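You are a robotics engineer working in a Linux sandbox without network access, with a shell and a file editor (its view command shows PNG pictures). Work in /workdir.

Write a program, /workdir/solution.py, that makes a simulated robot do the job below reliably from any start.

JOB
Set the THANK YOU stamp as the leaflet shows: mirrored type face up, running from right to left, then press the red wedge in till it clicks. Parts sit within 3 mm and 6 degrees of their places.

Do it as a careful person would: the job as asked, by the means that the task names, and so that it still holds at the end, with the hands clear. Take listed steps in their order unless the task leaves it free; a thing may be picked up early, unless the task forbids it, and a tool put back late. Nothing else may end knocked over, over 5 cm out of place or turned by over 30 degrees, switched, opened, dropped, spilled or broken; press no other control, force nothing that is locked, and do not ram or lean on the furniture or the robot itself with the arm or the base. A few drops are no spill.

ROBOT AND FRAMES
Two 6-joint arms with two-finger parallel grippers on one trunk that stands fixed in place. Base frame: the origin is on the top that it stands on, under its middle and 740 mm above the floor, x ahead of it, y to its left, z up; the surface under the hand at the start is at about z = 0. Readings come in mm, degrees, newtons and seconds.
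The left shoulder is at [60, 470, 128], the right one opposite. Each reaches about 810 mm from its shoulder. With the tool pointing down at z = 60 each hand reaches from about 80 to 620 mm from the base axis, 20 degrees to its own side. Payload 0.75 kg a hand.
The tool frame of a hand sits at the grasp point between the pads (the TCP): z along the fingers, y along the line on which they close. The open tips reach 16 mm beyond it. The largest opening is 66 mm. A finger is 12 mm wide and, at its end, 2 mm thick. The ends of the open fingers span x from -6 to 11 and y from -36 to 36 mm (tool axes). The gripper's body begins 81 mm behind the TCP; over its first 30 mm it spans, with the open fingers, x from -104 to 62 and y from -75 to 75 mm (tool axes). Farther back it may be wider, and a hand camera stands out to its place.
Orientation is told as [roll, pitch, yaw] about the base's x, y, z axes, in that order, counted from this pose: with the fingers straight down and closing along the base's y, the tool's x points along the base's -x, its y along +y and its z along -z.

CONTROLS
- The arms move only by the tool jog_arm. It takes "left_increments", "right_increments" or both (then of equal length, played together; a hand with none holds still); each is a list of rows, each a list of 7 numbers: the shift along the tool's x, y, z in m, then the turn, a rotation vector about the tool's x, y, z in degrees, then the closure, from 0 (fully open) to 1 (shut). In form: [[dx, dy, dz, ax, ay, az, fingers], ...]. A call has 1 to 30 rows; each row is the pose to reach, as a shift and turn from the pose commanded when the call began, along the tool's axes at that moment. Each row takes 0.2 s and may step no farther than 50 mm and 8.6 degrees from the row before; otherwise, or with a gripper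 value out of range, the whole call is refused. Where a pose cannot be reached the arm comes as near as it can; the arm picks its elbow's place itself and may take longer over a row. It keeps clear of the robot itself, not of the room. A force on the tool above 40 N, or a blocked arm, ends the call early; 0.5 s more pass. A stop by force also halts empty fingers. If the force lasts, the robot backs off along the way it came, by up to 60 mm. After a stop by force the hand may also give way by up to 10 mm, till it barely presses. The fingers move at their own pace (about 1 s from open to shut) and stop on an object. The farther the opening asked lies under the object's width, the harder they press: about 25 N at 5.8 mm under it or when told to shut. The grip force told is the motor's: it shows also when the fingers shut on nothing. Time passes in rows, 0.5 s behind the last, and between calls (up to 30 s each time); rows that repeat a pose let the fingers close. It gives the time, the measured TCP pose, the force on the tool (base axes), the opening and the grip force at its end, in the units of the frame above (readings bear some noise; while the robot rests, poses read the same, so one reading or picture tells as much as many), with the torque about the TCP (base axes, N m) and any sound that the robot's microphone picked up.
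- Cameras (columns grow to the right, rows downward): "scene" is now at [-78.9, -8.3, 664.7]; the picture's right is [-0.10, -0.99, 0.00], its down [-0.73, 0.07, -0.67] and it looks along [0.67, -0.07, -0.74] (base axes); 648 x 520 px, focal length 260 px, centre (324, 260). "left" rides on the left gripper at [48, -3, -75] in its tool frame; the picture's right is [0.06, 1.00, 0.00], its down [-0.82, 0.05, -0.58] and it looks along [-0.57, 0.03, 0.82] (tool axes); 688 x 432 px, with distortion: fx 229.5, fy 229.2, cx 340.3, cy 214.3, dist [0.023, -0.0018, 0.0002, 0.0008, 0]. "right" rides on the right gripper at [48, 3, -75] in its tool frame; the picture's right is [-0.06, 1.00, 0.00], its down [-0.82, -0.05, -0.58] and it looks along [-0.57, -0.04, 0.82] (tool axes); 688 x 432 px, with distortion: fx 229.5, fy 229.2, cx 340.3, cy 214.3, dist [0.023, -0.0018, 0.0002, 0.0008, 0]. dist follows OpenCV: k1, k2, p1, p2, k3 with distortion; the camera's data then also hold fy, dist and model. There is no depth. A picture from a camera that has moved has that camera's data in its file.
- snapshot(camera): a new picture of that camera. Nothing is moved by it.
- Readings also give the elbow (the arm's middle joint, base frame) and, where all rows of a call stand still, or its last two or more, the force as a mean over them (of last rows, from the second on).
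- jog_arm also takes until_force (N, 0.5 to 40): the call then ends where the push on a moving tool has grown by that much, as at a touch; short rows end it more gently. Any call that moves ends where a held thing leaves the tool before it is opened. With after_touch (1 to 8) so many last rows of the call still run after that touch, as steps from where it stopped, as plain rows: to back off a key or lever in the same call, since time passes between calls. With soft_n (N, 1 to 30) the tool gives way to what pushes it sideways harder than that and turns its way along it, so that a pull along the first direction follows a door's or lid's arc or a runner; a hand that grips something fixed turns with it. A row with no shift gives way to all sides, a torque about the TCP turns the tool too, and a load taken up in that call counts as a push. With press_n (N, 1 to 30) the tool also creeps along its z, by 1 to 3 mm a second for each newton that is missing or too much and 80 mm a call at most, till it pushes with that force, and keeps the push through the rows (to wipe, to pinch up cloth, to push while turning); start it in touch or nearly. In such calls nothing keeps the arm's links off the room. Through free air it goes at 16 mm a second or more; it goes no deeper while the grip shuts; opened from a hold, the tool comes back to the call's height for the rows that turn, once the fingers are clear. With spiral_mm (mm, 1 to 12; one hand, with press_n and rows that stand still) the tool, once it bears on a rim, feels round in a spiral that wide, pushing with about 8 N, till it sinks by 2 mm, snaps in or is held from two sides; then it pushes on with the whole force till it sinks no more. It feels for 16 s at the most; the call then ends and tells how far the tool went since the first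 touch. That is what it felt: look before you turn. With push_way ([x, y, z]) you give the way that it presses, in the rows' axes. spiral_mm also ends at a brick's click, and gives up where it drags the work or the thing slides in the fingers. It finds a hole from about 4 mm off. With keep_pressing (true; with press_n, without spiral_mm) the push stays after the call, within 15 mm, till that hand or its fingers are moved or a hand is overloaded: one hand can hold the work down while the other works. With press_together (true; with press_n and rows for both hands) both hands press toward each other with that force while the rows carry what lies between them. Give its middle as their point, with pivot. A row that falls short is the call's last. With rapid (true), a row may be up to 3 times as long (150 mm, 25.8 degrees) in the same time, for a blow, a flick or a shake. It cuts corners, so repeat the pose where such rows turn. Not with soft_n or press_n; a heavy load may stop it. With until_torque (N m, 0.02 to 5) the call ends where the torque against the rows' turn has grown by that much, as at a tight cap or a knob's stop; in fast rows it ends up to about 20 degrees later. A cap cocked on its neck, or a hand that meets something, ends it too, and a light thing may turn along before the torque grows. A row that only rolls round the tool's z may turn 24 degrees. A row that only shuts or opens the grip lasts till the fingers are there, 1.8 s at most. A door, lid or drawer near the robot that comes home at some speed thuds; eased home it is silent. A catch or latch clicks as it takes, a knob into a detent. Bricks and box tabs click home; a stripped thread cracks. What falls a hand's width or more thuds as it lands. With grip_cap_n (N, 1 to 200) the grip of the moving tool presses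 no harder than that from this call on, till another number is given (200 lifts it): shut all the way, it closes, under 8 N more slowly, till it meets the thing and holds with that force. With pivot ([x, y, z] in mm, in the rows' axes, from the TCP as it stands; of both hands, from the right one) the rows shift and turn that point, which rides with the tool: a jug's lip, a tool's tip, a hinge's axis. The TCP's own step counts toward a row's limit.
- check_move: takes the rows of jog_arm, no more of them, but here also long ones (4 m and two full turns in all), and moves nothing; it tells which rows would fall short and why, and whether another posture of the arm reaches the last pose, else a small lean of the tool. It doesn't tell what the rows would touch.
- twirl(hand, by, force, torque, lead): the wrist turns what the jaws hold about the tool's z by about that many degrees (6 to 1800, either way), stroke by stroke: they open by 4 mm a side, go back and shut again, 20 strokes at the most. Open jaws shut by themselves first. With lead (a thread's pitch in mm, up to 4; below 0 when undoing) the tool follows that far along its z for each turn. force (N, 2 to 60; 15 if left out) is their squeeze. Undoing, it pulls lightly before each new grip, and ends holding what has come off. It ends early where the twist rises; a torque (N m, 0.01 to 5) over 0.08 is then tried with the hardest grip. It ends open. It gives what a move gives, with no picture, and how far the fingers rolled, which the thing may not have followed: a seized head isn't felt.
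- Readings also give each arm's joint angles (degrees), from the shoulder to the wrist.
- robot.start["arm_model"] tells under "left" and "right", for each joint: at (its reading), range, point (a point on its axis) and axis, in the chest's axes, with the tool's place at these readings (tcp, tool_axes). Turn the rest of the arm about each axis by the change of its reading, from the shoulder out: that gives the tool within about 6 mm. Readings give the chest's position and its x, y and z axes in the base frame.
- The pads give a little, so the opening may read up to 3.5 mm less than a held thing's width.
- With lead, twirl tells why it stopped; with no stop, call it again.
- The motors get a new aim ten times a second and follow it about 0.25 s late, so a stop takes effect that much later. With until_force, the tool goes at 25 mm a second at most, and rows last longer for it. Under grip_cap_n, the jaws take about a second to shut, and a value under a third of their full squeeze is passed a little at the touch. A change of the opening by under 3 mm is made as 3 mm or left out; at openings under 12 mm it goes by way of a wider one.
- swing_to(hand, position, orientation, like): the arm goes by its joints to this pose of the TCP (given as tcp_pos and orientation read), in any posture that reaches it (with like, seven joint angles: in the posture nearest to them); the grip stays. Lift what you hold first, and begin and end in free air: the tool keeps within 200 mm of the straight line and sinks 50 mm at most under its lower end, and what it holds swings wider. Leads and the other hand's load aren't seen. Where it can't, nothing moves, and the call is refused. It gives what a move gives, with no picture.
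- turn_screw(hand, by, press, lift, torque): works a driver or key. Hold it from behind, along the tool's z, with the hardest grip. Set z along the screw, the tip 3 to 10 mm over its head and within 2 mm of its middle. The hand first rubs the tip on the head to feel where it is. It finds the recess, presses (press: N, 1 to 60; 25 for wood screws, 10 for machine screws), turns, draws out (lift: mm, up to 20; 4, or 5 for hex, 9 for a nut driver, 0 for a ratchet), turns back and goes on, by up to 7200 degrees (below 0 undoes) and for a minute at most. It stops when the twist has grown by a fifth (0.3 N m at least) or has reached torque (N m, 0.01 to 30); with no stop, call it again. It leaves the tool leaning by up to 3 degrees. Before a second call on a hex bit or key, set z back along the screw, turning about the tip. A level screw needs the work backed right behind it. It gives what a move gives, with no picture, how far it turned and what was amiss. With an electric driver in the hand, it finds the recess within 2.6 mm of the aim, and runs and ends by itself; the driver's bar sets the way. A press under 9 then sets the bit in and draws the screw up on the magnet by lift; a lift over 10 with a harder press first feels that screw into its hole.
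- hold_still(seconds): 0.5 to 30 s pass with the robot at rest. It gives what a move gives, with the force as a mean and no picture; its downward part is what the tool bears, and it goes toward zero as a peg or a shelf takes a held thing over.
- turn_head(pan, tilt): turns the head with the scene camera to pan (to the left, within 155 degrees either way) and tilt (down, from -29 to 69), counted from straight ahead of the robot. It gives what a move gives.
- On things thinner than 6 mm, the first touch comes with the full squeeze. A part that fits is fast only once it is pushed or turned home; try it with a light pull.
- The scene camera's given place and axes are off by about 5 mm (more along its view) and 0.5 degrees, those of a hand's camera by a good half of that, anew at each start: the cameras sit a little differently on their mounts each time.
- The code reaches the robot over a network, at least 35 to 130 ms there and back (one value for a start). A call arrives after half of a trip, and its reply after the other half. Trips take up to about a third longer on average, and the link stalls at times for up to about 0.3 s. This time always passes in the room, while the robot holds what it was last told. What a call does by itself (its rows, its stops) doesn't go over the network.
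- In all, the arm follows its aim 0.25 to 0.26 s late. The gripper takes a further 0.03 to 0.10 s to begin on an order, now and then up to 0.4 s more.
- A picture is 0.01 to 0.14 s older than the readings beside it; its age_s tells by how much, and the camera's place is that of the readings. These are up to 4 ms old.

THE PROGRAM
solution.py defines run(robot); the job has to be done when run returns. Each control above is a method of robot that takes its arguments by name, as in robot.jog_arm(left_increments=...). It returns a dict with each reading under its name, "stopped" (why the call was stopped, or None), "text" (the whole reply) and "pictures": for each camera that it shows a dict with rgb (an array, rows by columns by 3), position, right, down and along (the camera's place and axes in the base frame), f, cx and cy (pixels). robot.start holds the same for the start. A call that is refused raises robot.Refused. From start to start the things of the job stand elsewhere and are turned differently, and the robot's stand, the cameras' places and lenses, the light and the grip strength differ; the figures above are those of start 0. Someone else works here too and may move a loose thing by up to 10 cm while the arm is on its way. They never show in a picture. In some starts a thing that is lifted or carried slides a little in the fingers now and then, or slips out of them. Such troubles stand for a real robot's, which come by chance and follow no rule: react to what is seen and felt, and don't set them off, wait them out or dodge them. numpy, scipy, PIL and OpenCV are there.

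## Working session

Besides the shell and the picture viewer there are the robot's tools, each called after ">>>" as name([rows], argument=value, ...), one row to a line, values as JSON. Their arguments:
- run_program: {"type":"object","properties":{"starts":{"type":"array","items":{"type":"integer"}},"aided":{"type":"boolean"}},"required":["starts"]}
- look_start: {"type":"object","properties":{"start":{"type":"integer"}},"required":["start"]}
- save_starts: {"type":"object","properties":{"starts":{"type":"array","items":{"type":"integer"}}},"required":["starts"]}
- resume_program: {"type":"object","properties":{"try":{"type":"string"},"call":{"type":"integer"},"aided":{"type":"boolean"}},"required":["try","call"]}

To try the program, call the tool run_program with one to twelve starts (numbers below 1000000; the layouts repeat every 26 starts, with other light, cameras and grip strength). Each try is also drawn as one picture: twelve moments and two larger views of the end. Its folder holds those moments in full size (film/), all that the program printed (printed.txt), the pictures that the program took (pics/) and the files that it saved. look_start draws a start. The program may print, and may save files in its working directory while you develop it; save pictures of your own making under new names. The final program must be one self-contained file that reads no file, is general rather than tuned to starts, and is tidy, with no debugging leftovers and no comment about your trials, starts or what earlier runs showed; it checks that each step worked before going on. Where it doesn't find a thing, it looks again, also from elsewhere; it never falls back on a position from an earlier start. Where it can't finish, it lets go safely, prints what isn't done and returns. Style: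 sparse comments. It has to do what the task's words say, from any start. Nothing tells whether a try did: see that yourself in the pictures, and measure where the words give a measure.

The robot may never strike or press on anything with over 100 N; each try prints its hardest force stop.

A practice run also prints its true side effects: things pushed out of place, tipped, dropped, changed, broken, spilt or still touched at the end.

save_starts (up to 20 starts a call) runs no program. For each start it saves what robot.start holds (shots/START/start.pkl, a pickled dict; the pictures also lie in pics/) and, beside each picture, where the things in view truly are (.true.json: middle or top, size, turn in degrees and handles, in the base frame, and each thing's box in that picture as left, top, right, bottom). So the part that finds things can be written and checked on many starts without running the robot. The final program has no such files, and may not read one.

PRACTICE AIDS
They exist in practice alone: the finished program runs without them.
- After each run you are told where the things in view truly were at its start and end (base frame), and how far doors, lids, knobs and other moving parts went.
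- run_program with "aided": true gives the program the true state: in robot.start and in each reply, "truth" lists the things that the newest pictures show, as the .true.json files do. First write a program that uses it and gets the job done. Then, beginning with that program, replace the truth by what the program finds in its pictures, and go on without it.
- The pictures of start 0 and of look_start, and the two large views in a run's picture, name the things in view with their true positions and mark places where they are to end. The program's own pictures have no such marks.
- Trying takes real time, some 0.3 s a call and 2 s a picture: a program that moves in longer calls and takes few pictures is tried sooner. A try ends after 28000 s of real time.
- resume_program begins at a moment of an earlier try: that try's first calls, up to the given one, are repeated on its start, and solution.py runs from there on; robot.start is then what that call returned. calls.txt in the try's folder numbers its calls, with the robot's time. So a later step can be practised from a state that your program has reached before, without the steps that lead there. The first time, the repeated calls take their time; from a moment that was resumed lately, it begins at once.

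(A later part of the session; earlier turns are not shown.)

```bash
cd /workdir; cat src/h_arm.py src/i_plan.py
```

```text
# Moving an arm; poses are the tool's true poses in the board's frame

OPEN = 66.0
FINGER = np.array([(x, y, TIP[2] - d, 0.6 + 0.04 * d) for d in (0, 3, 6, 9, 12, 16, 20, 26, 34, 42, 50, 58, 66, 75, 84)
                   for x in np.linspace(max(-0.36 * d, -25), min(9.5 + 0.25 * d, 26.5), 3 + d // 20)
                   for y in (0.095 * d - 0.5, min(1.3 + 0.42 * d, 25.5))])
BODY = np.array([(x, y, -81, 5) for x in np.linspace(-104, 62, 10) for y in np.linspace(-75, 75, 9)]
                + [(x, y, -66, 5) for x in (38, 50, 62) for y in (-20, 0, 20)]
                + [(x, y, -135, 8) for x in (-108, -30, 62) for y in (-75, 0, 75)])


class Mishap(Exception):
    """A step that went wrong; the job takes stock and goes on from there."""


def facing(azimuth, lean=0):
    """The tool pointing down with its camera toward the azimuth, and lowered on that side by lean (degrees)."""
    return turn_z(rad(azimuth)) @ turn_y(rad(lean)) @ np.diag([1.0, -1.0, -1.0])


def tip_at(R, p):
    return pose(R, p - R @ TIP)


def backed(T, distance):
    return shifted(T, -distance * T[:3, 2])


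def raised(T, height):
    return shifted(T, EZ * max(0, height - apply(T, TIP)[2]))


def eased(length):
    steps = np.r_[0.6, np.ones(max(0, math.ceil(length - 1.4))), 0.6, 0.2]
    return np.cumsum(steps) / steps.sum()


def line(A, B, step=25):
    g = gap(B, A)
    return [pose(rot(g[3:] * t) @ A[:3, :3], A[:3, 3] + g[:3] * t)
            for t in eased(max(norm(g[:3]) / step, norm(g[3:]) / rad(6)))]


class Arm:
    def __init__(self, robot, side, calibration):
        self.robot, self.side, self.calibration = robot, side, calibration
        self.chain = calibration.chains[side]
        self.bias, self.opening, self.load, self.mount = np.zeros(6), OPEN, None, None
        self.parked = self.synced = self.calibrated = self.clicked = False
        self.read(robot.start)

    def read(self, reply):
        self.q = self.chain.inverse(read_pose(reply, self.side))
        self.width, self.push = reply[self.side + "_gripper_width"], reply[self.side + "_wrist_force"][2]
        self.clicked = self.clicked or bool(re.search("heard:.*(click|snap)", reply.get("text", "")))
        self.reply = reply

    def tool(self):
        return self.calibration.tool(self.side, self.q)

    def joints(self, T):
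        return self.calibration.joints(self.side, T)

    def strain(self, T):
        return self.chain.strain(self.joints(T))

    def clearance(self, T, opening, room, load=None):
        """The room to spare round the arm at this pose, beyond what each of its parts needs."""
        finger = FINGER + [0, opening / 2, 0, 0]
        near = np.vstack([finger, finger * [1, -1, 1, 1]] + ([] if load is None else [np.c_[load, np.full(len(load), 3)]]))
        base, offsets, _ = self.calibration.frames[self.side]
        _, elbow, wrist = self.chain.links(self.joints(T) + offsets)
        forearm = apply(base, wrist + np.outer([0, 0.2, 0.4], elbow - wrist))
        return min(min((room.distance(apply(T, P[:, :3])) - P[:, 3]).min() for P in (near, BODY)),
                   room.distance(forearm, 70).min() - 52)

    def arc(self, A, B):
        a, b = self.joints(A), self.joints(B)
        coarse = [self.calibration.tool(self.side, a + (b - a) * t) for t in np.linspace(0, 1, 7)]
        steps = np.array([gap(*pair) for pair in zip(coarse, coarse[1:])])
        out = []
        for t in eased(6 * max(norm(steps[:, :3], axis=1).max() / 38, norm(steps[:, 3:], axis=1).max() / rad(7.4))):
            T = self.calibration.tool(self.side, a + (b - a) * t)
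            out.append(shifted(T, EZ * (apply(A, TIP) * (1 - t) + apply(B, TIP) * t - apply(T, TIP))[2]))
        return out

    def route(self, goal, room, opening):
        """A free way that rises, crosses and comes down on the goal, or None."""
        here = self.tool()
        load = None if self.load is None else apply(self.load[1], self.load[0].corners)
        free = np.array([-10, -170 * self.chain.sign, 0])
        for height in (66, 95, 150):
            a, b = raised(here, height), raised(shifted(goal, 8 * EZ), height)
            mid = free + EZ * max(a[2, 3], b[2, 3])
            for vias in ([], [pose(b[:3, :3], a[:3, 3])], [pose(a[:3, :3], b[:3, 3])], [pose(a[:3, :3], mid)],
                         [pose(b[:3, :3], mid)], [pose(a[:3, :3], mid), pose(b[:3, :3], mid)]):
                stops = [a, *vias, b]
                if any(self.strain(T) == np.inf for T in stops[1:]):
                    continue
                way = [T for pair in zip(stops, stops[1:]) for T in self.arc(*pair)]
                if all(self.clearance(T, opening, room, load) > 0 for T in way[1:]):
                    return line(here, a) * bool(a[2, 3] > here[2, 3] + 1) + way + line(b, goal)
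        return None

    def follow(self, poses, opening=None):
        """Go through the poses, leading each joint by its friction."""
        self.parked = False
        last, way, aims = self.q, np.zeros(6), []
        for T in poses:
            q = self.joints(T)
            moves = np.abs(q - last) > rad(0.02)
            way, last = np.where(moves, np.sign(q - last), way), np.where(moves, q, last)
            middle, band = self.chain.friction(q)
            aims.append(self.chain.forward(q - middle + way * band - self.bias))
        self.send(aims, opening)
        return self.q - q

    def send(self, aims, opening=None):
        self.opening = self.opening if opening is None else opening
        while aims:
            rows, last, back = [], self.aim, inv(self.aim)
            before = np.zeros(6)
            while aims and len(rows) < 30 and norm(before[3:]) < rad(150):
                row = gap(back @ aims[0], HERE)
                if norm((row - before)[:3]) > 49 or norm((row - before)[3:]) > rad(8.5):
                    g = gap(aims[0], last) / 2
                    aims = [pose(rot(g[3:]) @ last[:3, :3], last[:3, 3] + g[:3]), *aims]
                    continue
                rows.append(row)
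                before, last, aims = row, aims[0], aims[1:]
            self.read(self.robot.jog_arm(**self.increments(rows)))
            self.aim = last
            if self.reply["stopped"] or "out of reach" in self.reply["text"]:
                self.aim, self.synced = self.chain.forward(self.q), False
                raise Mishap(self.reply["stopped"] or "a pose is out of reach")

    def reaches(self, poses):
        """Whether the robot's own guard lets the arm go through these poses."""
        aims = [self.chain.forward(q - self.chain.friction(q)[0] - self.bias) for q in map(self.joints, poses)]
        rows = [gap(inv(self.aim) @ aim, HERE) for aim in aims]
        return "fall short" not in self.robot.check_move(**self.increments(rows))["text"]

    def increments(self, rows):
        closure = 1 - self.opening / OPEN
        return {self.side + "_increments": [[*(r[:3] / 1000).tolist(), *np.degrees(r[3:]).tolist(), closure] for r in rows]}

    def travel(self, goal, room, opening=None):
        opening = self.opening if opening is None else opening
        if self.load is None and opening < self.opening and self.clearance(goal, self.opening, room) < 0:
            self.grip(opening)
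        way = self.route(goal, room, max(opening, self.width) if self.load is None else self.width)
        if way is None:
            raise Mishap("there is no free way")
        self.learn(self.follow(way, opening), goal)

    def learn(self, error, goal):
        if norm(self.miss(goal)) > 15 or self.miss(goal)[2] > 4 and self.push > 9:
            raise Mishap("something is in the arm's way")
        self.bias = np.clip(self.bias + 0.6 * error, -rad(1.5), rad(1.5))

    def miss(self, goal):
        return apply(self.tool(), TIP) - apply(goal, TIP)

    def go(self, goal, step=25):
        self.follow(line(self.tool(), goal, step))

    def lower(self, goal, within):
        """Come down on the goal in free air, and do it again while it is missed sideways."""
        way = line(self.tool(), goal, 14)
        for _ in range(4):
            self.learn(self.follow(way), goal)
            if norm(self.miss(goal)[:2]) < within:
                break
            way = [shifted(goal, h * EZ) for h in (6, 7, 4, 1, 0)]

    def grip(self, opening):
        self.send([self.aim], opening)

    def press(self):
        """Push straight down, harder step by step till it clicks, and ease off by the same way."""
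        def height(q):
            return apply(self.chain.forward(q), TIP)[2]
        start, top, way = self.aim, height(self.q), [self.aim]
        give = np.array([top - height(self.q + d) for d in np.eye(6) * 1e-4]) / 1e-4 / JOINT_STIFFNESS
        for force in range(4, 48, 4):
            sunk = shifted(start, EZ * max(-10, min(0, height(self.q) - top)))
            way.append(self.chain.forward(self.chain.inverse(sunk) + force * give))
            self.send(way[-1:] * 3)
            if self.clicked or self.push > 30:
                break
        self.send(way[-2::-1])

    def lift(self):
        """Rise clear of the work after a mishap, and make the commanded pose known again."""
        rise = max(5, 80 - apply(self.tool(), TIP)[2])
        out = (self.aim[:3, 3] - self.chain.shoulder) * [1, 1, 0]
        self.send(line(self.aim, shifted(self.aim, rise * (EZ + out / 300 * (norm(out) < 175)))))
        self.bias = np.zeros(6)
        if not self.synced:
            self.swing(self.chain.forward(self.q - self.chain.friction(self.q)[0]))

    def swing(self, T):
        """Go by the joints to a pose in the base frame; afterwards the commanded pose is known."""
        angles = Rotation.from_matrix(T[:3, :3] @ DOWN).as_euler("xyz", degrees=True)
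        like = np.insert(np.degrees(self.chain.inverse(T)), 2, 0)
        self.read(self.robot.swing_to(hand=self.side, position=T[:3, 3].tolist(), orientation=angles.tolist(),
                                      like=like.tolist()))
        self.aim, self.synced = T, True

    def park(self, room):
        if not self.parked:
            T = parking(self.side)
            way = self.route(self.calibration.tool(self.side, self.chain.inverse(T)), room(), OPEN)
            self.follow(way[:-3] if way else line(self.tool(), raised(self.tool(), 150)), OPEN)
            if not way:
                self.swing(T)
            self.parked = True


def read_pose(reply, side):
    R = Rotation.from_euler("xyz", reply[side + "_orientation"], degrees=True).as_matrix() @ DOWN
    return pose(R, reply[side + "_tcp_pos"])


def parking(side):
    s = 1 if side == "left" else -1
    return pose(turn_z(rad(-25 * s)) @ DOWN, (230, 380 * s, 240))


# Planning: which hand takes a part how, and where it sets it down

GRIP_ANGLES = [a + 90 * k for k in range(4) for a in (0, 12, 24, 40, 45, 50, 66, 78)]
SPOTS = [(x, y) for x in (-54, 66) for y in (-90, -45, 0, 45, 90)] + [(x, y) for x in (-40, 15, 70) for y in (-165, 165)]
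STANCE_RANKS = ((0,), (1, 4), (2, 5), (3,))
HALF_TURN = pose(turn_z(np.pi))
HOVER, SPARE, PLAY = 45, 7, 0.3


def slot(name):
    y = sum(WIDTHS[n] + PLAY for n in ROW[:ROW.index(name)]) + WIDTHS[name] / 2 - CHANNEL_END
    return pose(turn_z(-np.pi / 2), (0, y, CHANNEL_FLOOR + SHAPES[name].half[2]))


def all_grips():
    """(closing axis, tool pose) in a part's frame; grips from the top keep a little to the row's open end."""
    out = []
    for k, start in ((1, -EZ), (0, -EZ), (2, -EX)):
        for y, angle in itertools.product((np.eye(3)[k], -np.eye(3)[k]), GRIP_ANGLES):
            z = rot(np.eye(3)[k] * rad(angle)) @ start
            top = z[2] ** 2
            tip = (1.5 - 3.5 * top) * z - 2 * EX * top ** 2 * (k == 1)
            out.append((k, tip_at(np.array([np.cross(y, z), y, z]).T, tip)))
    return out


GRIPS = all_grips()


def lean_cost(T):
    lean = math.degrees(math.acos(max(-1, min(1, -T[2, 2]))))
    return (lean / 22) ** 2 if lean < 53 else np.inf


def tight_cost(clearance):
    return 1.5 / (clearance + 0.5) if clearance > 0 else np.inf


@dataclass(eq=False)
class Move:
    arm: Arm
    grip: np.ndarray
    span: float
    cost: float
    key: tuple = ()
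    opening: float = 0.0
    target: np.ndarray = None
    final: bool = False


class Planner:
    def __init__(self, arms, shape, room, failed=(), anyhow=False):
        self.arms, self.shape, self.room, self.failed, self.anyhow = arms, shape, room, failed, anyhow
        self.flips = (HERE, HALF_TURN)[:1 + shape.twofold]
        self.staged = {}

    def take_cost(self, move, T):
        """What the pick costs for its tightness; sets the opening."""
        tool, costs = T @ move.grip, {}
        for opening, penalty in ((move.span + 12, 0), (move.span + 7, 0.7), (move.span + 4.5, 2)):
            clearance = min(move.arm.clearance(backed(tool, d), opening, self.room) for d in (0, 9, 20, HOVER))
            costs[opening] = tight_cost(clearance) + penalty
            if clearance > 1.5:
                break
        move.opening = min(costs, key=costs.get)
        return min(costs.values())

    def put_cost(self, arm, tool, span):
        cost = lean_cost(tool) + max(arm.strain(tool), arm.strain(shifted(tool, 50 * EZ)))
        if cost < np.inf:
            cost += tight_cost(min(arm.clearance(shifted(tool, h * EZ), span + extra, self.room)
                                   for h, extra in ((0, 0), (0, SPARE), (12, SPARE), (40, SPARE))))
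        return cost

    def reach_cost(self, move, T):
        tool = T @ move.grip
        cost = lean_cost(tool) + (0, 4, np.inf)[min(2, self.failed.count(move.key))]
        if cost < np.inf:
            cost += max(map(move.arm.strain, (tool, backed(tool, HOVER), raised(tool, 70))))
        return cost

    def moves(self):
        for (f, flip), arm, (g, (k, G)) in itertools.product(enumerate(self.flips), self.arms, enumerate(GRIPS)):
            yield flip, k, Move(arm, flip @ G, 2 * self.shape.half[k], k == 2, (self.shape.name, arm.side, f, g))

    def endings(self):
        """The grips with which the part can be set in its slot."""
        out = []
        for flip, k, move in self.moves():
            target = slot(self.shape.name if self.shape.name in ROW else "K") @ flip
            if k == 1 and lean_cost(target @ move.grip) < 1.5:
                cost = self.put_cost(move.arm, target @ move.grip, move.span)
                out.append(replace(move, cost=cost, target=target, final=True))
        return [move for move in out if move.cost < np.inf]

    def direct(self, T):
        best = None
        for cost, move in sorted(((m.cost + self.reach_cost(m, T), m) for m in self.endings), key=lambda o: o[0]):
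            if cost < (best.cost if best else np.inf):
                move = replace(move)
                move.cost = cost + self.take_cost(move, T) + self.roll_cost(move, T, move.target)
                best = move if move.cost < (best.cost if best else np.inf) else best
        return best

    @staticmethod
    def roll_cost(move, A, B):
        return 0.3 * abs(move.arm.joints(A @ move.grip)[5] - move.arm.joints(B @ move.grip)[5])

    def stages(self, rank):
        """The free poses of this rank on the board, with a guess of what the next move will cost from there."""
        if rank not in self.staged:
            spots = [p for p in SPOTS if self.room.distance(np.array([[*p, 33.0]]), 40)[0] > 23]
            poses = [pose(turn_z(rad(a)) @ R, (*p, BOARD_TOP - (self.shape.corners @ R[2]).min()))
                     for R in (STANCES[i] for i in STANCE_RANKS[rank]) for p in spots for a in range(0, 360, 30)]
            onward = self.endings if rank == 0 else [
                m for flip, k, m in self.moves() if flip is HERE and abs(m.grip[2, 2] - (-1, 1)[rank == 3] * 0.707) < 0.01]
            costs = [min((m.cost + self.reach_cost(m, T) + (self.roll_cost(m, T, m.target) if m.final else 0)
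                          for m in onward), default=np.inf) + 0.5 * (abs(T[1, 3]) > 100) for T in poses]
            costs = np.minimum(costs, 20 if self.anyhow else np.inf)
            self.staged[rank] = [(cost, T) for cost, T in zip(costs, poses) if cost < np.inf]
        return self.staged[rank]

    def aside(self, takes, ranks=4):
        """The cheapest way to set the part on the board, as upright as can be, so that it can be taken on from there."""
        for rank in range(ranks if self.anyhow or self.endings else 0):
            options = []
            for move, (cost, T) in itertools.product(takes, self.stages(rank)):
                if T[2, :3] @ move.grip[:3, 2] < -0.6 and abs(T[2, :3] @ move.grip[:3, 1]) < 0.2:
                    tool = T @ move.grip
                    options.append((cost + move.cost + 4, lean_cost(tool) + move.arm.strain(tool), move, T))
            best, useful = None, {}
            for cost, guess, move, T in sorted(options, key=lambda o: o[0] + o[1]):
                if cost + guess >= (best.cost - 1 if best else np.inf):
                    break
                cost += self.put_cost(move.arm, T @ move.grip, move.span)
                if cost < (best.cost if best else np.inf):
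                    if id(T) not in useful and len(useful) < (12 if rank else 60):
                        useful[id(T)] = self.anyhow or self.leads_on(T, rank)
                    best = replace(move, cost=cost, target=T) if useful.get(id(T)) else best
            if best:
                return replace(best, cost=best.cost + 30 * rank)
        return None

    def leads_on(self, T, rank):
        """Whether the part gets further from this pose, even if it comes to rest a little turned."""
        turned = (pose(turn_z(rad(a)) @ T[:3, :3], T[:3, 3]) for a in (-6, 6))
        return all(self.aside(self.takes(P), rank) if rank else self.direct(P) for P in turned)

    def takes(self, T, cramped=False):
        """The grips that can take the part; where it is cramped, also shallow ones and those by one end."""
        out = []
        for plain in (m for flip, k, m in self.moves() if flip is HERE and lean_cost(T @ m.grip) < np.inf):
            along = np.cross(T[2, :3], plain.grip[:3, 1])
            along *= np.abs(along) @ self.shape.half
            for share, rise in itertools.product((0, -0.4, 0.4, -0.75, 0.75), (0, 3)) if cramped else [(0, 0)]:
                move = replace(plain, grip=shifted(plain.grip, share * along + rise * T[2, :3]),
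                               key=plain.key + (share, rise) * bool(share or rise))
                move.cost += self.reach_cost(move, T) + 5 * share ** 2 + 0.5 * rise
                move.cost += self.take_cost(move, T) if move.cost < np.inf else 0
                out.append(move)
        return [move for move in out if move.cost < np.inf]

    def plan(self, T, cramped=False):
        direct = self.direct(T) if self.shape.name in ROW else None
        if direct and direct.cost < 6:
            return direct
        return min(filter(None, (direct, self.aside(self.takes(T, cramped)))), key=lambda m: m.cost, default=None)
```

```bash
cd /workdir; cat src/j_job.py
```

```text
# The job

HEAD_POSES = ((0, 55), (25, 50), (-25, 50), (0, 68))
GUARDS = (131, 122, 115, 110, 103)
SWEEP = [(x, y * s, 15.0) for s in (-1, 1) for y in (100, 300) for x in (-110, 20, 140)]


class Stuck(Exception):
    """The job can't be finished."""


def is_set(part):
    gaps = [gap(part.T, slot(part.name) @ flip) for flip in (HERE, HALF_TURN)[:1 + part.shape.twofold]]
    limits, angle = ((2.2, 4.5, 2), 5) if part.shape.typed else ((2.5, 4, 9), 12)
    return bool(np.all(np.abs(gaps[0][:3]) < limits)) and min(norm(g[3:]) for g in gaps) < rad(angle)


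def in_holder(p):
    return abs(p[0]) < 24 and abs(p[1]) < 102


def way_to(view, p):
    return (view.cam[:3, 3] - p) / norm(view.cam[:3, 3] - p)


def shows_well(view, p):
    round_it = p + np.array(list(itertools.product((-17, 17), (-17, 17), (-10, 14))))
    return norm(view.cam[:3, 3] - p) < 220 and way_to(view, p)[2] > 0.6 and view.sees(view.pixels(round_it)).all()


class Job:
    def __init__(self, robot):
        self.robot = robot
        self.calibration = Calibration()
        self.arms = [Arm(robot, side, self.calibration) for side in SIDES]
        self.parts, self.unknown, self.empty, self.failed = [], [], [], []
        self.board = self.leaflet = self.first_overview = self.surveyed = None
        self.presses, self.taken_from, self.trouble = 0, None, False

    def named(self, name):
        return next((p for p in self.parts if p.name == name), None)

    def missing(self):
        return [name for name in SHAPES if not self.named(name)]

    def remember(self, part):
        if part:
            self.parts = [p for p in self.parts if p.name != part.name or p.name == UNREAD] + [part]
        return part

    def forget(self, part):
        self.parts = [p for p in self.parts if p is not part]

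    def solids(self, without=None):
        return [p.solid for p in self.parts if p is not without]

    def standing(self, boxes):
        back = inv(self.calibration.board())
        return [(back @ T, corners) for T, corners in boxes]

    def room(self, without=None, guard=GUARDS[0]):
        """All that the arms keep clear of; the guard is the radius that the robot keeps free round its shoulders."""
        unknown = [(pose(p=p), box((-18, 18), (-18, 18), (-20, 16))) for p in self.unknown]
        robot = self.standing(MAST + STANDS + shoulder_stands(guard, 88))
        return Solids([TABLE, *FIXTURES, *self.leaflet, *robot, *self.solids(without), *unknown])

    # Looking

    def picture(self, camera):
        return View(self.robot.snapshot(camera=camera)["pictures"][camera])

    def get_ready(self):
        start = self.robot.start
        for arm in self.arms:
            view = View(start["pictures"][arm.side])
            told = inv(read_pose(start, arm.side)) @ view.cam
            arm.swing(parking(arm.side))
            arm.parked = True
            arm.mount = find_mount([view, self.picture(arm.side)], arm.width, told)

    def overview(self):
        for arm in self.arms:
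            arm.park(self.room)
        for head in (None, *HEAD_POSES):
            if head:
                self.turn_head(*head)
            view = self.picture("scene")
            board = find_board(view)
            if board is not None:
                view.cam = inv(board) @ view.cam
                if self.board is None or norm(gap(board, self.board) / np.r_[[12] * 3, [rad(3)] * 3]) > 1.5:
                    self.calibration.place_board(board)
                    self.board, self.leaflet, self.first_overview, self.parts, self.empty = board, None, None, [], []
                    for arm in self.arms:
                        arm.calibrated = False
                self.leaflet = self.leaflet or find_leaflet(view)
                if self.leaflet:
                    overview = Overview(view, board, self.leaflet + self.standing(STANDS), self.first_overview)
                    self.first_overview = self.first_overview or overview
                    return overview
        raise Stuck("the board and the leaflet weren't found")

    def turn_head(self, pan, tilt):
        self.robot.turn_head(pan=pan, tilt=tilt)
        self.first_overview = None

    def use(self, arm):
        """Get the other arm out of the way and, the first time, learn this one's errors over the holder."""
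        for other in self.arms:
            if other is not arm:
                other.park(self.room)
        s, good = -arm.chain.sign, 0
        for azimuth, lean, p in ((180, 0, (0, 60, 95)), (100, 15, (0, 70, 80)), (140, 0, (-20, 110, 120)),
                                 (200, 10, (0, 90, 140)), (90, 0, (-30, 150, 110))):
            T = tip_at(facing(s * azimuth, lean), np.array(p) * [1, s, 1])
            if not arm.calibrated and arm.route(T, self.room(), OPEN):
                arm.travel(T, self.room(), OPEN)
                good += self.look(arm).placed
                arm.calibrated = good == 2
        if not arm.calibrated:
            raise Mishap("the holder doesn't show in the hand's camera")

    def look(self, arm):
        view = self.picture(arm.side)
        mask_fingers(view, arm.mount, arm.width)
        held = [(arm.tool() @ arm.load[1], arm.load[0].box)] if arm.load else []
        self.calibration.board_may_have_moved(0.15)
        view.placed = self.calibration.correct(arm.side, arm.q, view, arm.mount, self.solids() + held)
        return view

    def look_at(self, p, dislike=None):
        """A picture of the place from above, or else from the side that is disliked least; None if there's none."""
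        angles = ((48, 25), (42, 8), (30, 0)) if dislike else ((12, 0), (25, 15), (40, 25))
        options = []
        for arm, azimuth, (k, (zenith, lean)) in itertools.product(self.arms, range(0, 360, 30), enumerate(angles)):
            way, R = turn_z(rad(azimuth)) @ turn_y(rad(zenith)) @ EZ, facing(azimuth, lean)
            to_tip = R @ (TIP - arm.mount[:3, 3])
            T = tip_at(R, p + way * max((64 - p[2] - to_tip[2]) / way[2], 0 if dislike else 185) + to_tip)
            cost = arm.strain(T) + 0.4 * abs(arm.joints(T) - arm.q).max() + arm.parked + 0.2 * k * k
            options.append((cost + (dislike(way) if dislike else 0), arm, T))
        room = self.room()
        for cost, arm, T in sorted(options, key=lambda o: o[0])[:20]:
            if cost < 10 and arm.clearance(T, OPEN, room) > 6 and arm.route(T, room, OPEN):
                self.use(arm)
                arm.travel(T, room, OPEN)
                return self.look(arm)
        return None

    def examine(self, seed, views):
        """Find out what lies at the seed, from the views so far and from new ones."""
        def dislike(way):
            if part and part.name == UNREAD:
                return 12 * max(0, 0.75 - way @ part.T[:3, 2]) + 10 * any(norm(way - way_to(v, seed)) < 0.3 for v in shots)
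            return sum(9 * math.exp(-3 * norm(way - way_to(v, seed)) ** 2) for v in shots)
        others, part = self.solids(), None
        shots = sorted((v for v in views if shows_well(v, seed)), key=lambda v: norm(v.cam[:3, 3] - seed))[:1]
        for count in range(1, 5):
            if len(shots) < count:
                view = self.look_at(seed, dislike if shots else None)
                if view is None:
                    break
                shots.append(view)
                views.append(view)
            letter = read_letter(shots[-1], seed, others)
            if letter and letter.flat and letter.T[2, 2] > 0.9 and letter.match > 0.8:
                return letter
            if count == 1:
                part = letter
                continue
            for guess in (p for p in (letter, part) if p and p.name != UNREAD):
                guess = guess.again(shots, 2.5, 8, 10).again(shots).settled()
                if guess.sure():
                    return guess
            wedge = "wedge" in self.missing() and match_outline([SHAPES["wedge"]], shots, seed, others)
            if wedge:
                return wedge
            area = max(colour_blob(shots[-1], seed, wooden, others + HOLDER + RIMS)[1] for wooden in (False, True))
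            if area < 60 and not hidden(seed[None], shots[-1].cam[:3, 3], others + HOLDER)[0]:
                self.empty.append(seed)
                return None
            shapes = {WIDTHS[n]: UNREAD_SHAPES[n] for n in self.missing() if n in UNREAD_SHAPES}
            part = match_outline(list(shapes.values()), shots, seed, others) if shapes else None
            seed = part.place if part else seed
            if part and (count > 2 or part.T[2, 2] < -0.7):
                return part
        return part if len(shots) > 1 else None

    def explain(self, seeds_left, views=()):
        """Examine seeds till all parts are known; seeds_left leaves out what the known ones explain."""
        views, done = list(views), []
        while len(self.parts) < len(SHAPES) and len(done) < 40:
            seeds = [s for s in seeds_left() if all(norm((s - d)[:2]) > 12 for d in done + self.empty + self.unknown)]
            if not seeds:
                break
            done.append(min(seeds, key=lambda s: norm(s - done[-1])) if done else seeds[0])
            if not self.remember(self.examine(done[-1], views)):
                self.unknown.append(done[-1])
            known = [p.place for p in self.parts] + self.empty
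            self.unknown = [s for s in self.unknown if all(norm((s - p)[:2]) > 20 for p in known)]

    def survey(self, name):
        """Take stock of the table, and search ever more widely while the named part is missing."""
        overview = self.overview()
        self.parts = [p for p in self.parts if overview.shows(p) or in_holder(p.place)]
        self.unknown, before = [], len(self.parts)
        for least in (0.45, 0.28, 0.18):
            if least > 0.2 or self.lacks(name):
                self.explain(lambda: overview.seeds(self.solids(), least))
        if self.lacks(name):
            self.empty, self.unknown = [], []
            along_holder = [np.array([0.0, y, 33]) for y in range(-84, 85, 21)]
            self.explain(lambda: [s for s in along_holder if self.room().distance((s + 3 * EZ)[None])[0] > 0])
        for head in HEAD_POSES[:3]:
            if self.lacks(name):
                self.turn_head(*head)
                overview = self.overview()
                self.explain(lambda: overview.seeds(self.solids(), 0.3))
        for p in SWEEP:
            view = self.lacks(name) and self.look_at(np.array(p))
            if view:
                near = Overview(view, self.board, self.leaflet + self.standing(STANDS))
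                self.explain(lambda: [s for s in near.seeds(self.solids(), 0.3) if norm(s - p) < 140], [view])
        if self.lacks(name):
            raise Stuck(f"the {name} wasn't found")
        complete = len(self.parts) >= len(SHAPES)
        self.unknown = [] if complete else self.unknown
        self.surveyed = name if complete or len(self.parts) == before else None

    def find_again(self, part, view):
        """Refit a known part in a new view; forget it if it is no longer there."""
        self.forget(part)
        seen = part.refit(view, self.solids())
        if seen is None or seen.name == UNREAD and seen.shape.facing(view, seen.T)[-1] > 0.5:
            seen = read_letter(view, part.place, self.solids()) or (seen if seen and seen.T[2, 2] < 0.7 else None)
        return self.remember(seen)

    def check_row(self, view):
        for part in [p for p in self.parts if in_holder(p.place) and shows_well(view, p.place)]:
            part.views = []
            seen = part.refit(view, self.solids(part))
            self.forget(part)
            self.remember(seen if seen and is_set(seen) else self.examine(part.place, []))

    # Handling

    def take(self, part, move, guard):
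        arm = move.arm
        self.use(arm)
        self.failed.append(move.key)
        arm.clicked = False
        arm.travel(backed(part.T @ move.grip, HOVER), self.room(), move.opening)
        seen = self.find_again(part, self.look(arm))
        if seen is None or seen.name != part.name:
            self.surveyed = None
            return False
        if norm(gap(seen.T, part.T) / np.r_[[6] * 3, [rad(12)] * 3]) > 1:
            return False
        tool, planner = seen.T @ move.grip, Planner(self.arms, part.shape, self.room(seen, guard - 2))
        if planner.take_cost(move, seen.T) == np.inf or not arm.reaches([shifted(tool, -2 * EZ), raised(tool, 95)]):
            self.failed.append(move.key)
            return False
        arm.follow(line(arm.tool(), backed(tool, 30), 14), move.opening)
        arm.lower(backed(tool, 17), 1.2)
        self.forget(seen)
        arm.go(tool, 8)
        if norm(arm.miss(tool)) > 4:
            raise Mishap("the fingers didn't get round the part")
        held = inv(arm.tool()) @ seen.T
        arm.grip(0)
        if not -4.5 < arm.width - move.span < 3:
            raise Mishap("the grip missed")
        held[1, 3] = 0
        arm.load = part.shape, pose(inv(move.grip)[:3, :3], held[:3, 3])
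        self.failed, self.taken_from = [], seen.T
        return True

    def see_load(self, arm):
        """Measure how the part sits between the fingers; tells whether both it and the board showed."""
        view = self.look(arm)
        shape, held = arm.load
        tool = view.cam @ inv(arm.mount)
        for wide in (1, 2):
            B = twists_in(pose(held[:3, :3]), spread([2.5 * wide, 0.5, 2.5 * wide], [1.2, 6 * wide, 1.2]))
            part = Part(shape, [view], Part(shape, [view], tool @ held, B, [], 20 * wide).T, 0.7 * B / wide, [])
            if part.sure(0.45):
                ray = way_to(view, part.place)
                in_depth = ray @ (part.place - apply(tool, held[:3, 3]))
                arm.load = shape, inv(tool) @ shifted(part.T, -ray * np.clip(in_depth, -3, 3) / 2)
                return view.placed
        return False

    def let_go(self, arm):
        shape, held = arm.load
        T, arm.load = arm.tool() @ held, None
        arm.grip(arm.width + 1 + SPARE)
        self.calibration.board_may_have_moved(0.5)
        arm.go(shifted(arm.tool(), 42 * EZ))
        view = self.look(arm)
        expected = Part(shape, [view], T, spread(1.5, 2), self.solids()).settled()
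        expected.views = []
        seen = self.find_again(expected, view)
        if not seen or not seen.flat or in_holder(seen.place) and not (seen.name in ROW and is_set(seen)):
            self.forget(seen)
            self.remember(self.examine(T[:3, 3], []))

    def set_aside(self, arm, target):
        arm.travel(shifted(target, 20 * EZ) @ inv(arm.load[1]), self.room())
        self.see_load(arm)
        tool = target @ inv(arm.load[1])
        arm.lower(shifted(tool, 7 * EZ), 3)
        arm.go(shifted(tool, -1.2 * EZ), 5)
        self.let_go(arm)

    def set_in_row(self, arm, target):
        """Lower the part a little short of the row's end, and slide a block up against it."""
        def tool(dy, dz):
            return shifted(target, (0, dy, dz)) @ inv(arm.load[1])
        shape = arm.load[0]
        last = [p.place[1] - slot(p.name)[1, 3] for p in map(self.named, ROW[:ROW.index(shape.name)][-1:]) if p]
        short = max(last + [0]) + 4 if shape.typed else min(max(last + [0]) / 2, 1)
        arm.travel(tool(short, 33), self.room())
        for height, within in ((17, 1.5), (13, 0.8)):
            if not self.see_load(arm):
                raise Mishap("the part or the holder doesn't show")
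            if arm.clearance(tool(0, 0), arm.width + SPARE, self.room()) < -3 or arm.strain(tool(0, 0)) == np.inf:
                raise Mishap("the part sits badly in the fingers")
            arm.lower(tool(short, height if shape.typed else height + 11), within)
        arm.go(tool(short, 0), 6)
        if arm.miss(tool(short, 0))[2] > (2.5 if shape.typed else 8):
            raise Mishap("the part doesn't go in")
        if shape.typed:
            arm.go(tool(-1.2, 0), 4)
        self.let_go(arm)

    def carry(self, part, move, guard):
        if self.take(part, move, guard):
            (self.set_in_row if move.final else self.set_aside)(move.arm, move.target)

    def way_aside(self, shape, room, takes):
        planners = (Planner(self.arms, shape, room, self.failed, anyhow) for anyhow in (False, True))
        return next(filter(None, (planner.aside(takes(planner)) for planner in planners)), None)

    def clear_away(self, parts):
        """Set aside the first of these parts that can be taken."""
        for cramped, part in itertools.product((False, True), parts):
            guard = GUARDS[-cramped]
            move = self.way_aside(part.shape, self.room(part, guard), lambda planner: planner.takes(part.T, cramped))
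            if move:
                return self.carry(part, move, guard)
        raise Stuck("no grip reaches a part that has to be moved")

    def advance(self, name):
        """Take the named part one move nearer to its slot, or make room for that."""
        part = self.named(name) or self.named(UNREAD)
        loose = [p for p in self.parts if p.name in (*ROW[ROW.index(name):], UNREAD)]
        intruders = sorted((p for p in loose if in_holder(p.place)), key=lambda p: -p.place[1])
        if any(p is not part for p in intruders):
            return self.clear_away(intruders)
        for guard in GUARDS:
            move = Planner(self.arms, part.shape, self.room(part, guard), self.failed).plan(part.T, guard < GUARDS[0])
            if move:
                return self.carry(part, move, guard)
            self.unknown = []
        away = {p: min(norm(p.place - part.place), norm(p.place - slot(name)[:3, 3])) for p in loose if p is not part}
        return self.clear_away([*sorted((p for p in away if away[p] < 70), key=away.get), part])

    def press_wedge(self):
        for y in (-45, 40):
            view = self.look_at(np.array([0.0, y, 33]))
            if view:
                self.check_row(view)
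        if self.next_name():
            return
        if self.presses == 4:
            raise Stuck("the wedge doesn't click")
        room = self.room(self.named("wedge"))
        home = apply(slot("wedge"), SHAPES["wedge"].half * EZ)
        options = [(arm, tip_at(facing(azimuth, lean), home))
                   for arm in self.arms for azimuth in range(0, 360, 15) for lean in (-12, 0, 12, 24)]
        arm, tool = min(options, key=lambda o: o[0].strain(o[1]) + lean_cost(o[1]) + 2 * abs(o[1][1, 0])
                        + (o[0].side == "right") + tight_cost(o[0].clearance(o[1], 0, room)))
        self.use(arm)
        arm.travel(shifted(tool, 30 * EZ), self.room(), 0)
        wedge = self.named("wedge")
        self.look(arm)
        tool = tip_at(tool[:3, :3], apply(wedge.T, wedge.shape.half * EZ))
        arm.lower(shifted(tool, 6 * EZ), 0.8)
        arm.go(shifted(tool, -EZ), 4)
        self.presses += 1
        arm.press()
        self.calibration.board_may_have_moved(1)
        arm.go(shifted(tool, 45 * EZ))
        arm.grip(OPEN)
        self.check_row(self.look(arm))

    def recover(self):
        """Get clear after a mishap, and set down what is still held."""
        self.surveyed = None
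        for arm in (arm for arm in self.arms if not arm.parked):
            if not arm.load and arm.width > max(8, arm.opening + 3):
                arm.grip(min(OPEN, arm.width + 5))
            arm.lift()
            if arm.load and arm.width > 8:
                self.see_load(arm)
                shape, held = arm.load
                move = self.way_aside(shape, self.room(), lambda planner: [Move(arm, inv(held), arm.width, 0)])
                self.set_aside(arm, move.target if move else self.taken_from)
            arm.load = None
        self.trouble = False

    def next_name(self):
        return next((n for n in ROW if not (self.named(n) and is_set(self.named(n)))), None)

    def locked(self):
        wedge = self.named("wedge")
        return any(arm.clicked for arm in self.arms) and wedge is not None and in_holder(wedge.place)

    def lacks(self, name):
        return not (self.named(name) or name != "wedge" and self.named(UNREAD))

    def step(self):
        name = self.next_name()
        if not all(arm.mount is not None for arm in self.arms):
            self.get_ready()
        elif name is None:
            self.press_wedge()
        elif name != self.surveyed or self.lacks(name):
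            self.survey(name)
        else:
            self.advance(name)

    def withdraw(self):
        for arm in self.arms:
            arm.park(self.room)

    def keep_at(self, action, done, tries):
        for _ in range(tries):
            try:
                if self.trouble:
                    self.recover()
                if done():
                    return
                action()
            except (Mishap, self.robot.Refused):
                self.trouble = True
        raise Stuck("too many steps went wrong")

    def left_undone(self):
        names = ", ".join(n for n in ROW if not (self.named(n) and is_set(self.named(n))))
        return [f"not seen in place: {names}"] * bool(names) + ["the wedge hasn't clicked"] * (not self.locked())


def run(robot):
    job, faults = Job(robot), []
    for action, done, tries in ((job.step, job.locked, 150), (job.withdraw, lambda: all(a.parked for a in job.arms), 5)):
        try:
            job.keep_at(action, done, tries)
        except Stuck as why:
            faults.append(str(why))
    faults += job.left_undone()
    print("Not done: " + "; ".join(faults) if faults else "The type is set and the wedge has clicked in.")
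```

```bash
cd /workdir; cat dev/tail.py; cat dev/nv.sh; ls runs | tail -40
```

```text
# ---- development harness ----
import pickle, time, traceback, os
np.set_printoptions(precision=1, suppress=True, linewidth=200)
LOG, NOTES, TRUTH, CLOCK, OFFLINE, LIMIT = [], [], {}, [0.0], False, dict(mishaps=5, time=800)
def note(*a):
    NOTES.append('%3d %5.1f ' % (len(LOG), CLOCK[0]) + ' '.join(str(x) for x in a))
def tname(n):
    n = n.replace('letter ', '').replace(' block', '').replace('locking ', '').replace('stamp ', '').replace('type ', '')
    return n.upper() if len(n) == 1 else n
class Recorder:
    def __init__(self, robot):
        self._r = robot; self.start = robot.start; self.Refused = robot.Refused; self._truth(robot.start)
        if 'left' not in self.start['pictures']:
            self.start = {**robot.start, 'pictures': {c: robot.snapshot(camera=c)['pictures'][c] for c in SIDES}}; LIMIT['time'] += robot.start['time']
    def _truth(self, r):
        for t in r.get('truth') or []: TRUTH[tname(t['name'])] = t
    def __getattr__(self, name):
        def call(**kw):
            if sum('MISHAP' in n for n in NOTES) > LIMIT['mishaps'] or CLOCK[0] > LIMIT['time']: raise TimeoutError('dev limit')
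            try: r = getattr(self._r, name)(**kw)
            except self._r.Refused as e:
                note('REFUSED', name, e); LOG.append((name, kw, 'refused')); raise
            self._truth(r); CLOCK[0] = r.get('time', CLOCK[0])
            LOG.append((name, kw, {**r, 'pictures': {c: {k: v for k, v in p.items() if k != 'rgb'} for c, p in r.get('pictures', {}).items()}}))
            extra = [l for l in r.get('text', '').split('\n') if name not in ('snapshot', 'check_move') and not l.startswith(('left_', 'right_', 'chest', 'head', 'time')) and 'joints allow' not in l and 'stops so far' not in l]
            if extra or r.get('stopped'): note('TEXT', name, r.get('stopped'), extra)
            return r
        return call
def true_at(name):
    if name not in TRUTH or 'holder' not in TRUTH: return None
    h, t = TRUTH['holder'], TRUTH[name]; H = pose(turn_z(rad(h['yaw'] + 90)), [*h['centre'][:2], 0])
    return apply(inv(H), [*t['centre'][:2], np.mean(t['foot_top_z'])]), t['yaw'] - h['yaw'] - 90, t['tilt']
def show(x):
    if isinstance(x, Part):
        t = true_at(x.name); s = '<%s %s yaw%.0f tilt%.0f %s m%.2f q%.2f n%d' % (x.name, x.place.round(1), math.degrees(math.atan2(x.T[1, 0], x.T[0, 0])), math.degrees(math.acos(min(1, x.T[2, 2]))), 'flat' * int(x.flat), x.match or 0, x.quality, len(x.views))
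        return s + ('' if t is None else ' | err %s yaw%.0f tilt%.0f' % ((x.place - t[0]).round(1), (t[1] + 180) % 360 - 180, t[2])) + '>'
    if isinstance(x, Move): return '<%s %s cost%.1f open%.0f %s %s>' % (x.arm.side, x.key, x.cost, x.opening, 'FINAL' if x.final else 'aside', show(x.target))
    if isinstance(x, Arm): return x.side
    if isinstance(x, View): return 'view%s%s' % (x.cam[:3, 3].round(0), '' if getattr(x, 'placed', True) else ' UNPLACED')
    if isinstance(x, np.ndarray) and x.shape == (4, 4): return '%s az%.0f lean%.0f' % (x[:3, 3].round(1), math.degrees(math.atan2(x[1, 0], x[0, 0])), math.degrees(math.acos(min(1, abs(x[2, 2])))))
    if isinstance(x, np.ndarray): return str(x.round(1))
    if isinstance(x, (list, Solids)) or callable(x): return ''
    return str(x)
def trace(cls, name, after=None, before=False):
    f = getattr(cls, name)
    def g(self, *a, **k):
        t = time.process_time()
        if before: note('>', name, *map(show, a))
        try: r = f(self, *a, **k)
        except Mishap as e:
            if not hasattr(e, 'told'): note('MISHAP', name, e); e.told = True
            raise
        if not before or r is not None: note('  ' * (cls is Arm) + name, *map(show, a), '->', show(r), after(self, *a) if after else '', '(%.1fs)' % (time.process_time() - t) if time.process_time() - t > .7 else '')
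        return r
    setattr(cls, name, g)
def dgap(A, B): return (gap(A, B) * [1, 1, 1, 57.3, 57.3, 57.3]).round(1)
for n in ('travel', 'go', 'lower'): trace(Arm, n, lambda s, T, *a: 'miss %s rot %s F%s' % (s.miss(T).round(1), dgap(s.tool(), T)[3:], s.reply[s.side + '_wrist_force']))
trace(Arm, 'grip', lambda s, *a: s.width); trace(Arm, 'reaches'); trace(Arm, 'press', lambda s, *a: s.clicked)
for n in ('examine', 'find_again', 'look_at'): trace(Job, n)
for n in ('take', 'survey', 'set_aside', 'set_in_row', 'press_wedge', 'recover', 'clear_away', 'check_row'): trace(Job, n, before=True)
_see = Job.see_load
def see(self, arm):
    old = arm.load[1]; r = _see(self, arm); n = arm.load[0].name; t = true_at(n)
    note('see_load', r, dgap(arm.load[1], old), '' if t is None else 'err %s' % ((arm.tool() @ arm.load[1])[:3, 3] - t[0]).round(1)); return r
Job.see_load = see
_look = Job.look
def look(self, arm):
    old = arm.tool(); v = _look(self, arm); g = dgap(v.cam @ inv(arm.mount), old)
    if not v.placed or np.abs(g).max() > .7: note('  look', v.placed, g)
    return v
Job.look = look
trace(Planner, 'plan')
_run = run
def run(robot):
    t = time.time()
    robot = Recorder(robot)
    try: _run(robot)
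    except Exception: note(traceback.format_exc()); print(traceback.format_exc()[-200:])
    print('calls', len(LOG), 'sim %.0f' % CLOCK[0], 'real %.0f' % (time.time() - t), 'cpu %.0f' % time.process_time(), 'mishaps', [n[:3] + n[16:60] for n in NOTES if 'MISHAP' in n][:8])
    if not OFFLINE:
        open('notes.txt', 'w').write('\n'.join(NOTES) + '\n'); pickle.dump(dict(log=LOG, start=robot.start), open('log.pkl', 'wb'))
#!/bin/bash
# nv.sh run from to [pattern]
grep -v "joints allow" runs/$1/notes.txt | awk -v a=${2:-0} -v b=${3:-9999} '$1>=a && $1<=b' | grep -E "${4:-.}" | sed -E 's/ -> None//; s/ +/ /g; s/\[ /[/g; s/ \]/]/g; s/^ ?([0-9]+ [0-9.]+) find_again <[^>]*> /\1 again /; s/^ ?([0-9]+ [0-9.]+) take .* -> /\1 took /; s/rot \[[^]]*\]//' | cut -c1-${W:-200}
018_start11
018_start12
018_start2
018_start3
018_start4
018_start5
018_start6
018_start8
019_start17
019_start5
020_start109
020_start17
020_start31
020_start43
020_start5
020_start57
020_start83
021_start109
021_start17
021_start43
021_start5
021_start83
022_start17
022_start5
022_start83
023_start17
023_start5
023_start83
024_start13
024_start14
024_start15
024_start16
024_start17
024_start18
024_start19
024_start21
024_start23
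024_start24
024_start25
024_start83
```

```bash
cd /workdir; W=230 dev/nv.sh 024_start14 195 250
```

```text
195 327.8 go [-0.1 10.3 50.1] az90 lean12 4 miss [1. 0.4 0.]  F[-5.3, 8.3, -0.9] 
196 329.6 grip 30.9 31.0 
197 331.0 go [0.4 11.3 92.] az90 lean12 miss [-0.1 0.1 -1.1]  F[-0.1, -1.1, -3.8] 
198 331.0 again view[-3. 75. 156.] -> <heart [0. 9. 32.5] yaw-90 tilt0 flat m0.96 q0.68 n1 | err [0. 0. -0.] yaw-90 tilt0> 
198 331.0 > survey Y
200 334.7 plan [-35. 173.3 20.5] az-16 lean0 False -> <left ('Y', 'left', 0, 0) cost1.3 open36 FINAL [0. 28.8 32.5] az-90 lean0> 
200 334.7 > take <Y [-35. 173.3 20.5] yaw-16 tilt0 flat m0.95 q0.62 n1 | err [-0. 0.3 -0.] yaw-15 tilt0> <left ('Y', 'left', 0, 0) cost1.3 open36 FINAL [0. 28.8 32.5] az-90 lean0> 131
201 338.8 travel [-32.6 172.6 83.5] az164 lean0 36.0 miss [1.3 -0.9 0.5]  F[0.5, -1.0, 3.3] 
202 338.8 again view[-80. 181. 160.] -> <Y [-35. 173.2 20.5] yaw-15 tilt0 flat m0.95 q0.65 n2 | err [-0. 0.2 0.] yaw-15 tilt0> 
203 338.8 reaches -> True 
205 341.4 lower [-32.6 172.5 55.5] az165 lean0 1.2 miss [0.6 0.2 0.9]  F[0.6, -0.9, 2.7] 
206 342.8 go [-32.6 172.5 38.5] az165 lean0 8 miss [-0.1 0.2 -0.1]  F[0.9, -1.3, 2.5] 
207 343.9 grip 0 22.9 
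207 343.9 took True 
207 343.9 > set_in_row left [0. 28.8 32.5] az-90 lean0
208 348.3 travel [0. 30.5 83.4] az90 lean0 miss [-1.4 0.1 -1.8]  F[0.9, -1.8, 3.3] 
209 348.3 see_load True [-0.5 -0.3 -0.5 -0.2 0.7 -0.3] err [0. 0.7 -0.3]
210 349.6 lower [0.4 31.2 67.] az90 lean1 1.5 miss [-0.2 -0.9 0.3]  F[0.5, -1.0, 2.7] 
211 349.6 see_load True [0.1 0.1 -0.1 -0.3 -0.1 -0.] err [-0.1 0.1 -0.1]
214 354.0 lower [0.4 31.1 62.9] az90 lean1 0.8 miss [0. -0.5 1.1]  F[-0.9, 1.9, 1.7] 
215 355.4 go [0.4 31.1 49.9] az90 lean1 6 miss [0.5 0.5 0.6]  F[1.1, -1.5, 2.6] 
216 356.8 go [0.4 25.9 49.9] az90 lean1 4 miss [-0.6 0.2 0.9]  F[-4.9, 10.1, -0.7] 
217 358.6 grip 30.9 31.0 
218 359.9 go [-0.3 26.4 92.8] az90 lean1 miss [0.1 0.5 0.6]  F[0.6, 0.0, -5.0] 
219 359.9 again view[-4. 77. 169.] -> <Y [-0.2 29.1 32.5] yaw-90 tilt0 flat m0.94 q0.71 n1 | err [-0.2 0.1 0.] yaw-90 tilt0> 
219 359.9 > survey O
221 363.7 plan [142.3 218.4 11.9] az108 lean90 False -> <left ('O', 'left', 0, 91) cost19.8 open33 aside [-54. 90. 20.5] az90 lean0> (1.2s)
221 363.7 > take <O [142.3 218.4 11.9] yaw108 tilt90 flat m0.84 q0.48 n3 | err [0.3 -0.6 -0.1] yaw108 tilt90> <left ('O', 'left', 0, 91) cost19.8 open33 aside [-54. 90. 20.5] az90 lean0> 131
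221 363.7 MISHAP travel there is no free way
221 363.7 > recover
221 363.7 > survey O
222 363.7 plan [142.3 218.4 11.9] az108 lean90 False -> <left ('O', 'left', 0, 91) cost23.8 open33 aside [-54. 90. 20.5] az90 lean0> (1.2s)
222 363.7 > take <O [142.3 218.4 11.9] yaw108 tilt90 flat m0.84 q0.48 n3 | err [0.3 -0.6 -0.1] yaw108 tilt90> <left ('O', 'left', 0, 91) cost23.8 open33 aside [-54. 90. 20.5] az90 lean0> 131
222 363.7 MISHAP travel there is no free way
222 363.7 > recover
222 363.7 > survey O
223 363.7 plan [142.3 218.4 11.9] az108 lean90 False -> <left ('O', 'left', 0, 165) cost48.6 open37 aside [-54. 90. 18.3] az0 lean90> (3.3s)
223 363.7 > take <O [142.3 218.4 11.9] yaw108 tilt90 flat m0.84 q0.48 n3 | err [0.3 -0.6 -0.1] yaw108 tilt90> <left ('O', 'left', 0, 165) cost48.6 open37 aside [-54. 90. 18.3] az0 lean90> 131
224 378.0 travel [129.4 258.1 54.5] az-72 lean40 37.0 miss [0.8 -0.1 1.8]  F[2.2, -0.4, 2.7] 
225 378.0 again view[131. 269. 146.] -> <O [142.4 218.3 11.9] yaw108 tilt90 flat m0.83 q0.47 n3 | err [0.4 -0.7 -0.1] yaw108 tilt90> 
226 378.0 reaches -> True 
228 380.6 lower [135.1 240.9 33.1] az-72 lean40 1.2 miss [0.8 0.3 1.2]  F[-6.5, 2.6, 1.5] 
229 382.0 go [138.5 230.5 20.1] az-72 lean40 8 miss [0.8 0.6 0.4]  F[-5.0, 2.7, 2.5] 
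230 383.1 grip 0 23.6 
230 383.1 took True 
230 383.1 > set_aside left [-54. 90. 18.3] az0 lean90
232 391.5 travel [-54. 98.6 51.4] az90 lean50 miss [0.4 -0.5 -0.]  F[1.3, -0.5, 2.5] 
233 391.5 see_load False [0. 0. 0. 0. 0. 0.] err [0.4 -0.6 -1.2]
234 392.8 lower [-54. 98.6 38.4] az90 lean50 3 miss [0.3 0. 0.6]  F[1.0, -0.9, 3.0] 
235 394.1 go [-54. 98.6 30.2] az90 lean50 5 miss [-0.8 -0.3 0.4]  F[0.9, 0.0, 2.6] 
236 395.1 grip 31.6 31.5 
237 396.5 go [-54.4 98.3 72.7] az90 lean50 miss [-0.2 -0.4 2.9]  F[-0.4, 0.4, -5.0] 
238 396.5 again view[-60. 188. 86.] -> <O [-55.1 89.4 18.3] yaw100 tilt90 flat m0.00 q0.50 n1 | err [-0.1 -1.6 -0.2] yaw-180 tilt90> 
238 396.5 plan [-55.1 89.4 18.3] az100 lean90 False -> <left ('O', 'left', 0, 3) cost13.8 open36 aside [66. 90. 20.5] az90 lean0> (1.0s)
238 396.5 > take <O [-55.1 89.4 18.3] yaw100 tilt90 flat m0.00 q0.50 n1 | err [-0.1 -1.6 -0.2] yaw-180 tilt90> <left ('O', 'left', 0, 3) cost13.8 open36 aside [66. 90. 20.5] az90 lean0> 131
240 405.9 travel [-99.4 90.9 60.6] az178 lean50 36.0 miss [-1.7 2.2 -2.5]  F[-0.9, -1.0, 2.2] 
241 405.9 again view[-190. 90. 70.] -> <O [-54.8 90.3 18.4] yaw15 tilt90 flat m0.88 q0.57 n2 | err [0.2 -0.7 -0.1] yaw-180 tilt90> 
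242 405.9 reaches -> True 
245 410.0 lower [-77.6 90.3 42.7] az180 lean50 1.2 miss [-0.2 0.9 -0.8]  F[0.0, -1.3, 2.8] 
246 411.4 go [-64.6 90.3 31.8] az180 lean50 8 miss [-1.3 0.5 -0.2]  F[-1.3, 0.7, 2.7] 
247 412.5 grip 0 23.0 
247 412.5 took True 
247 412.5 > set_aside left [66. 90. 20.5] az90 lean0
248 418.3 travel [66. 103.2 51.6] az-90 lean40 miss [-0.6 0.6 1.5]  F[0.9, -0.9, 3.4] 
249 418.3 see_load True [-0.2 0.2 -0.4 -0.3 -0.4 0.] err [0.4 0. 0.7]
250 419.6 lower [66.1 102.9 38.3] az-90 lean40 3 miss [-0.6 0. -1.3]  F[0.5, -0.8, 2.4] 
```

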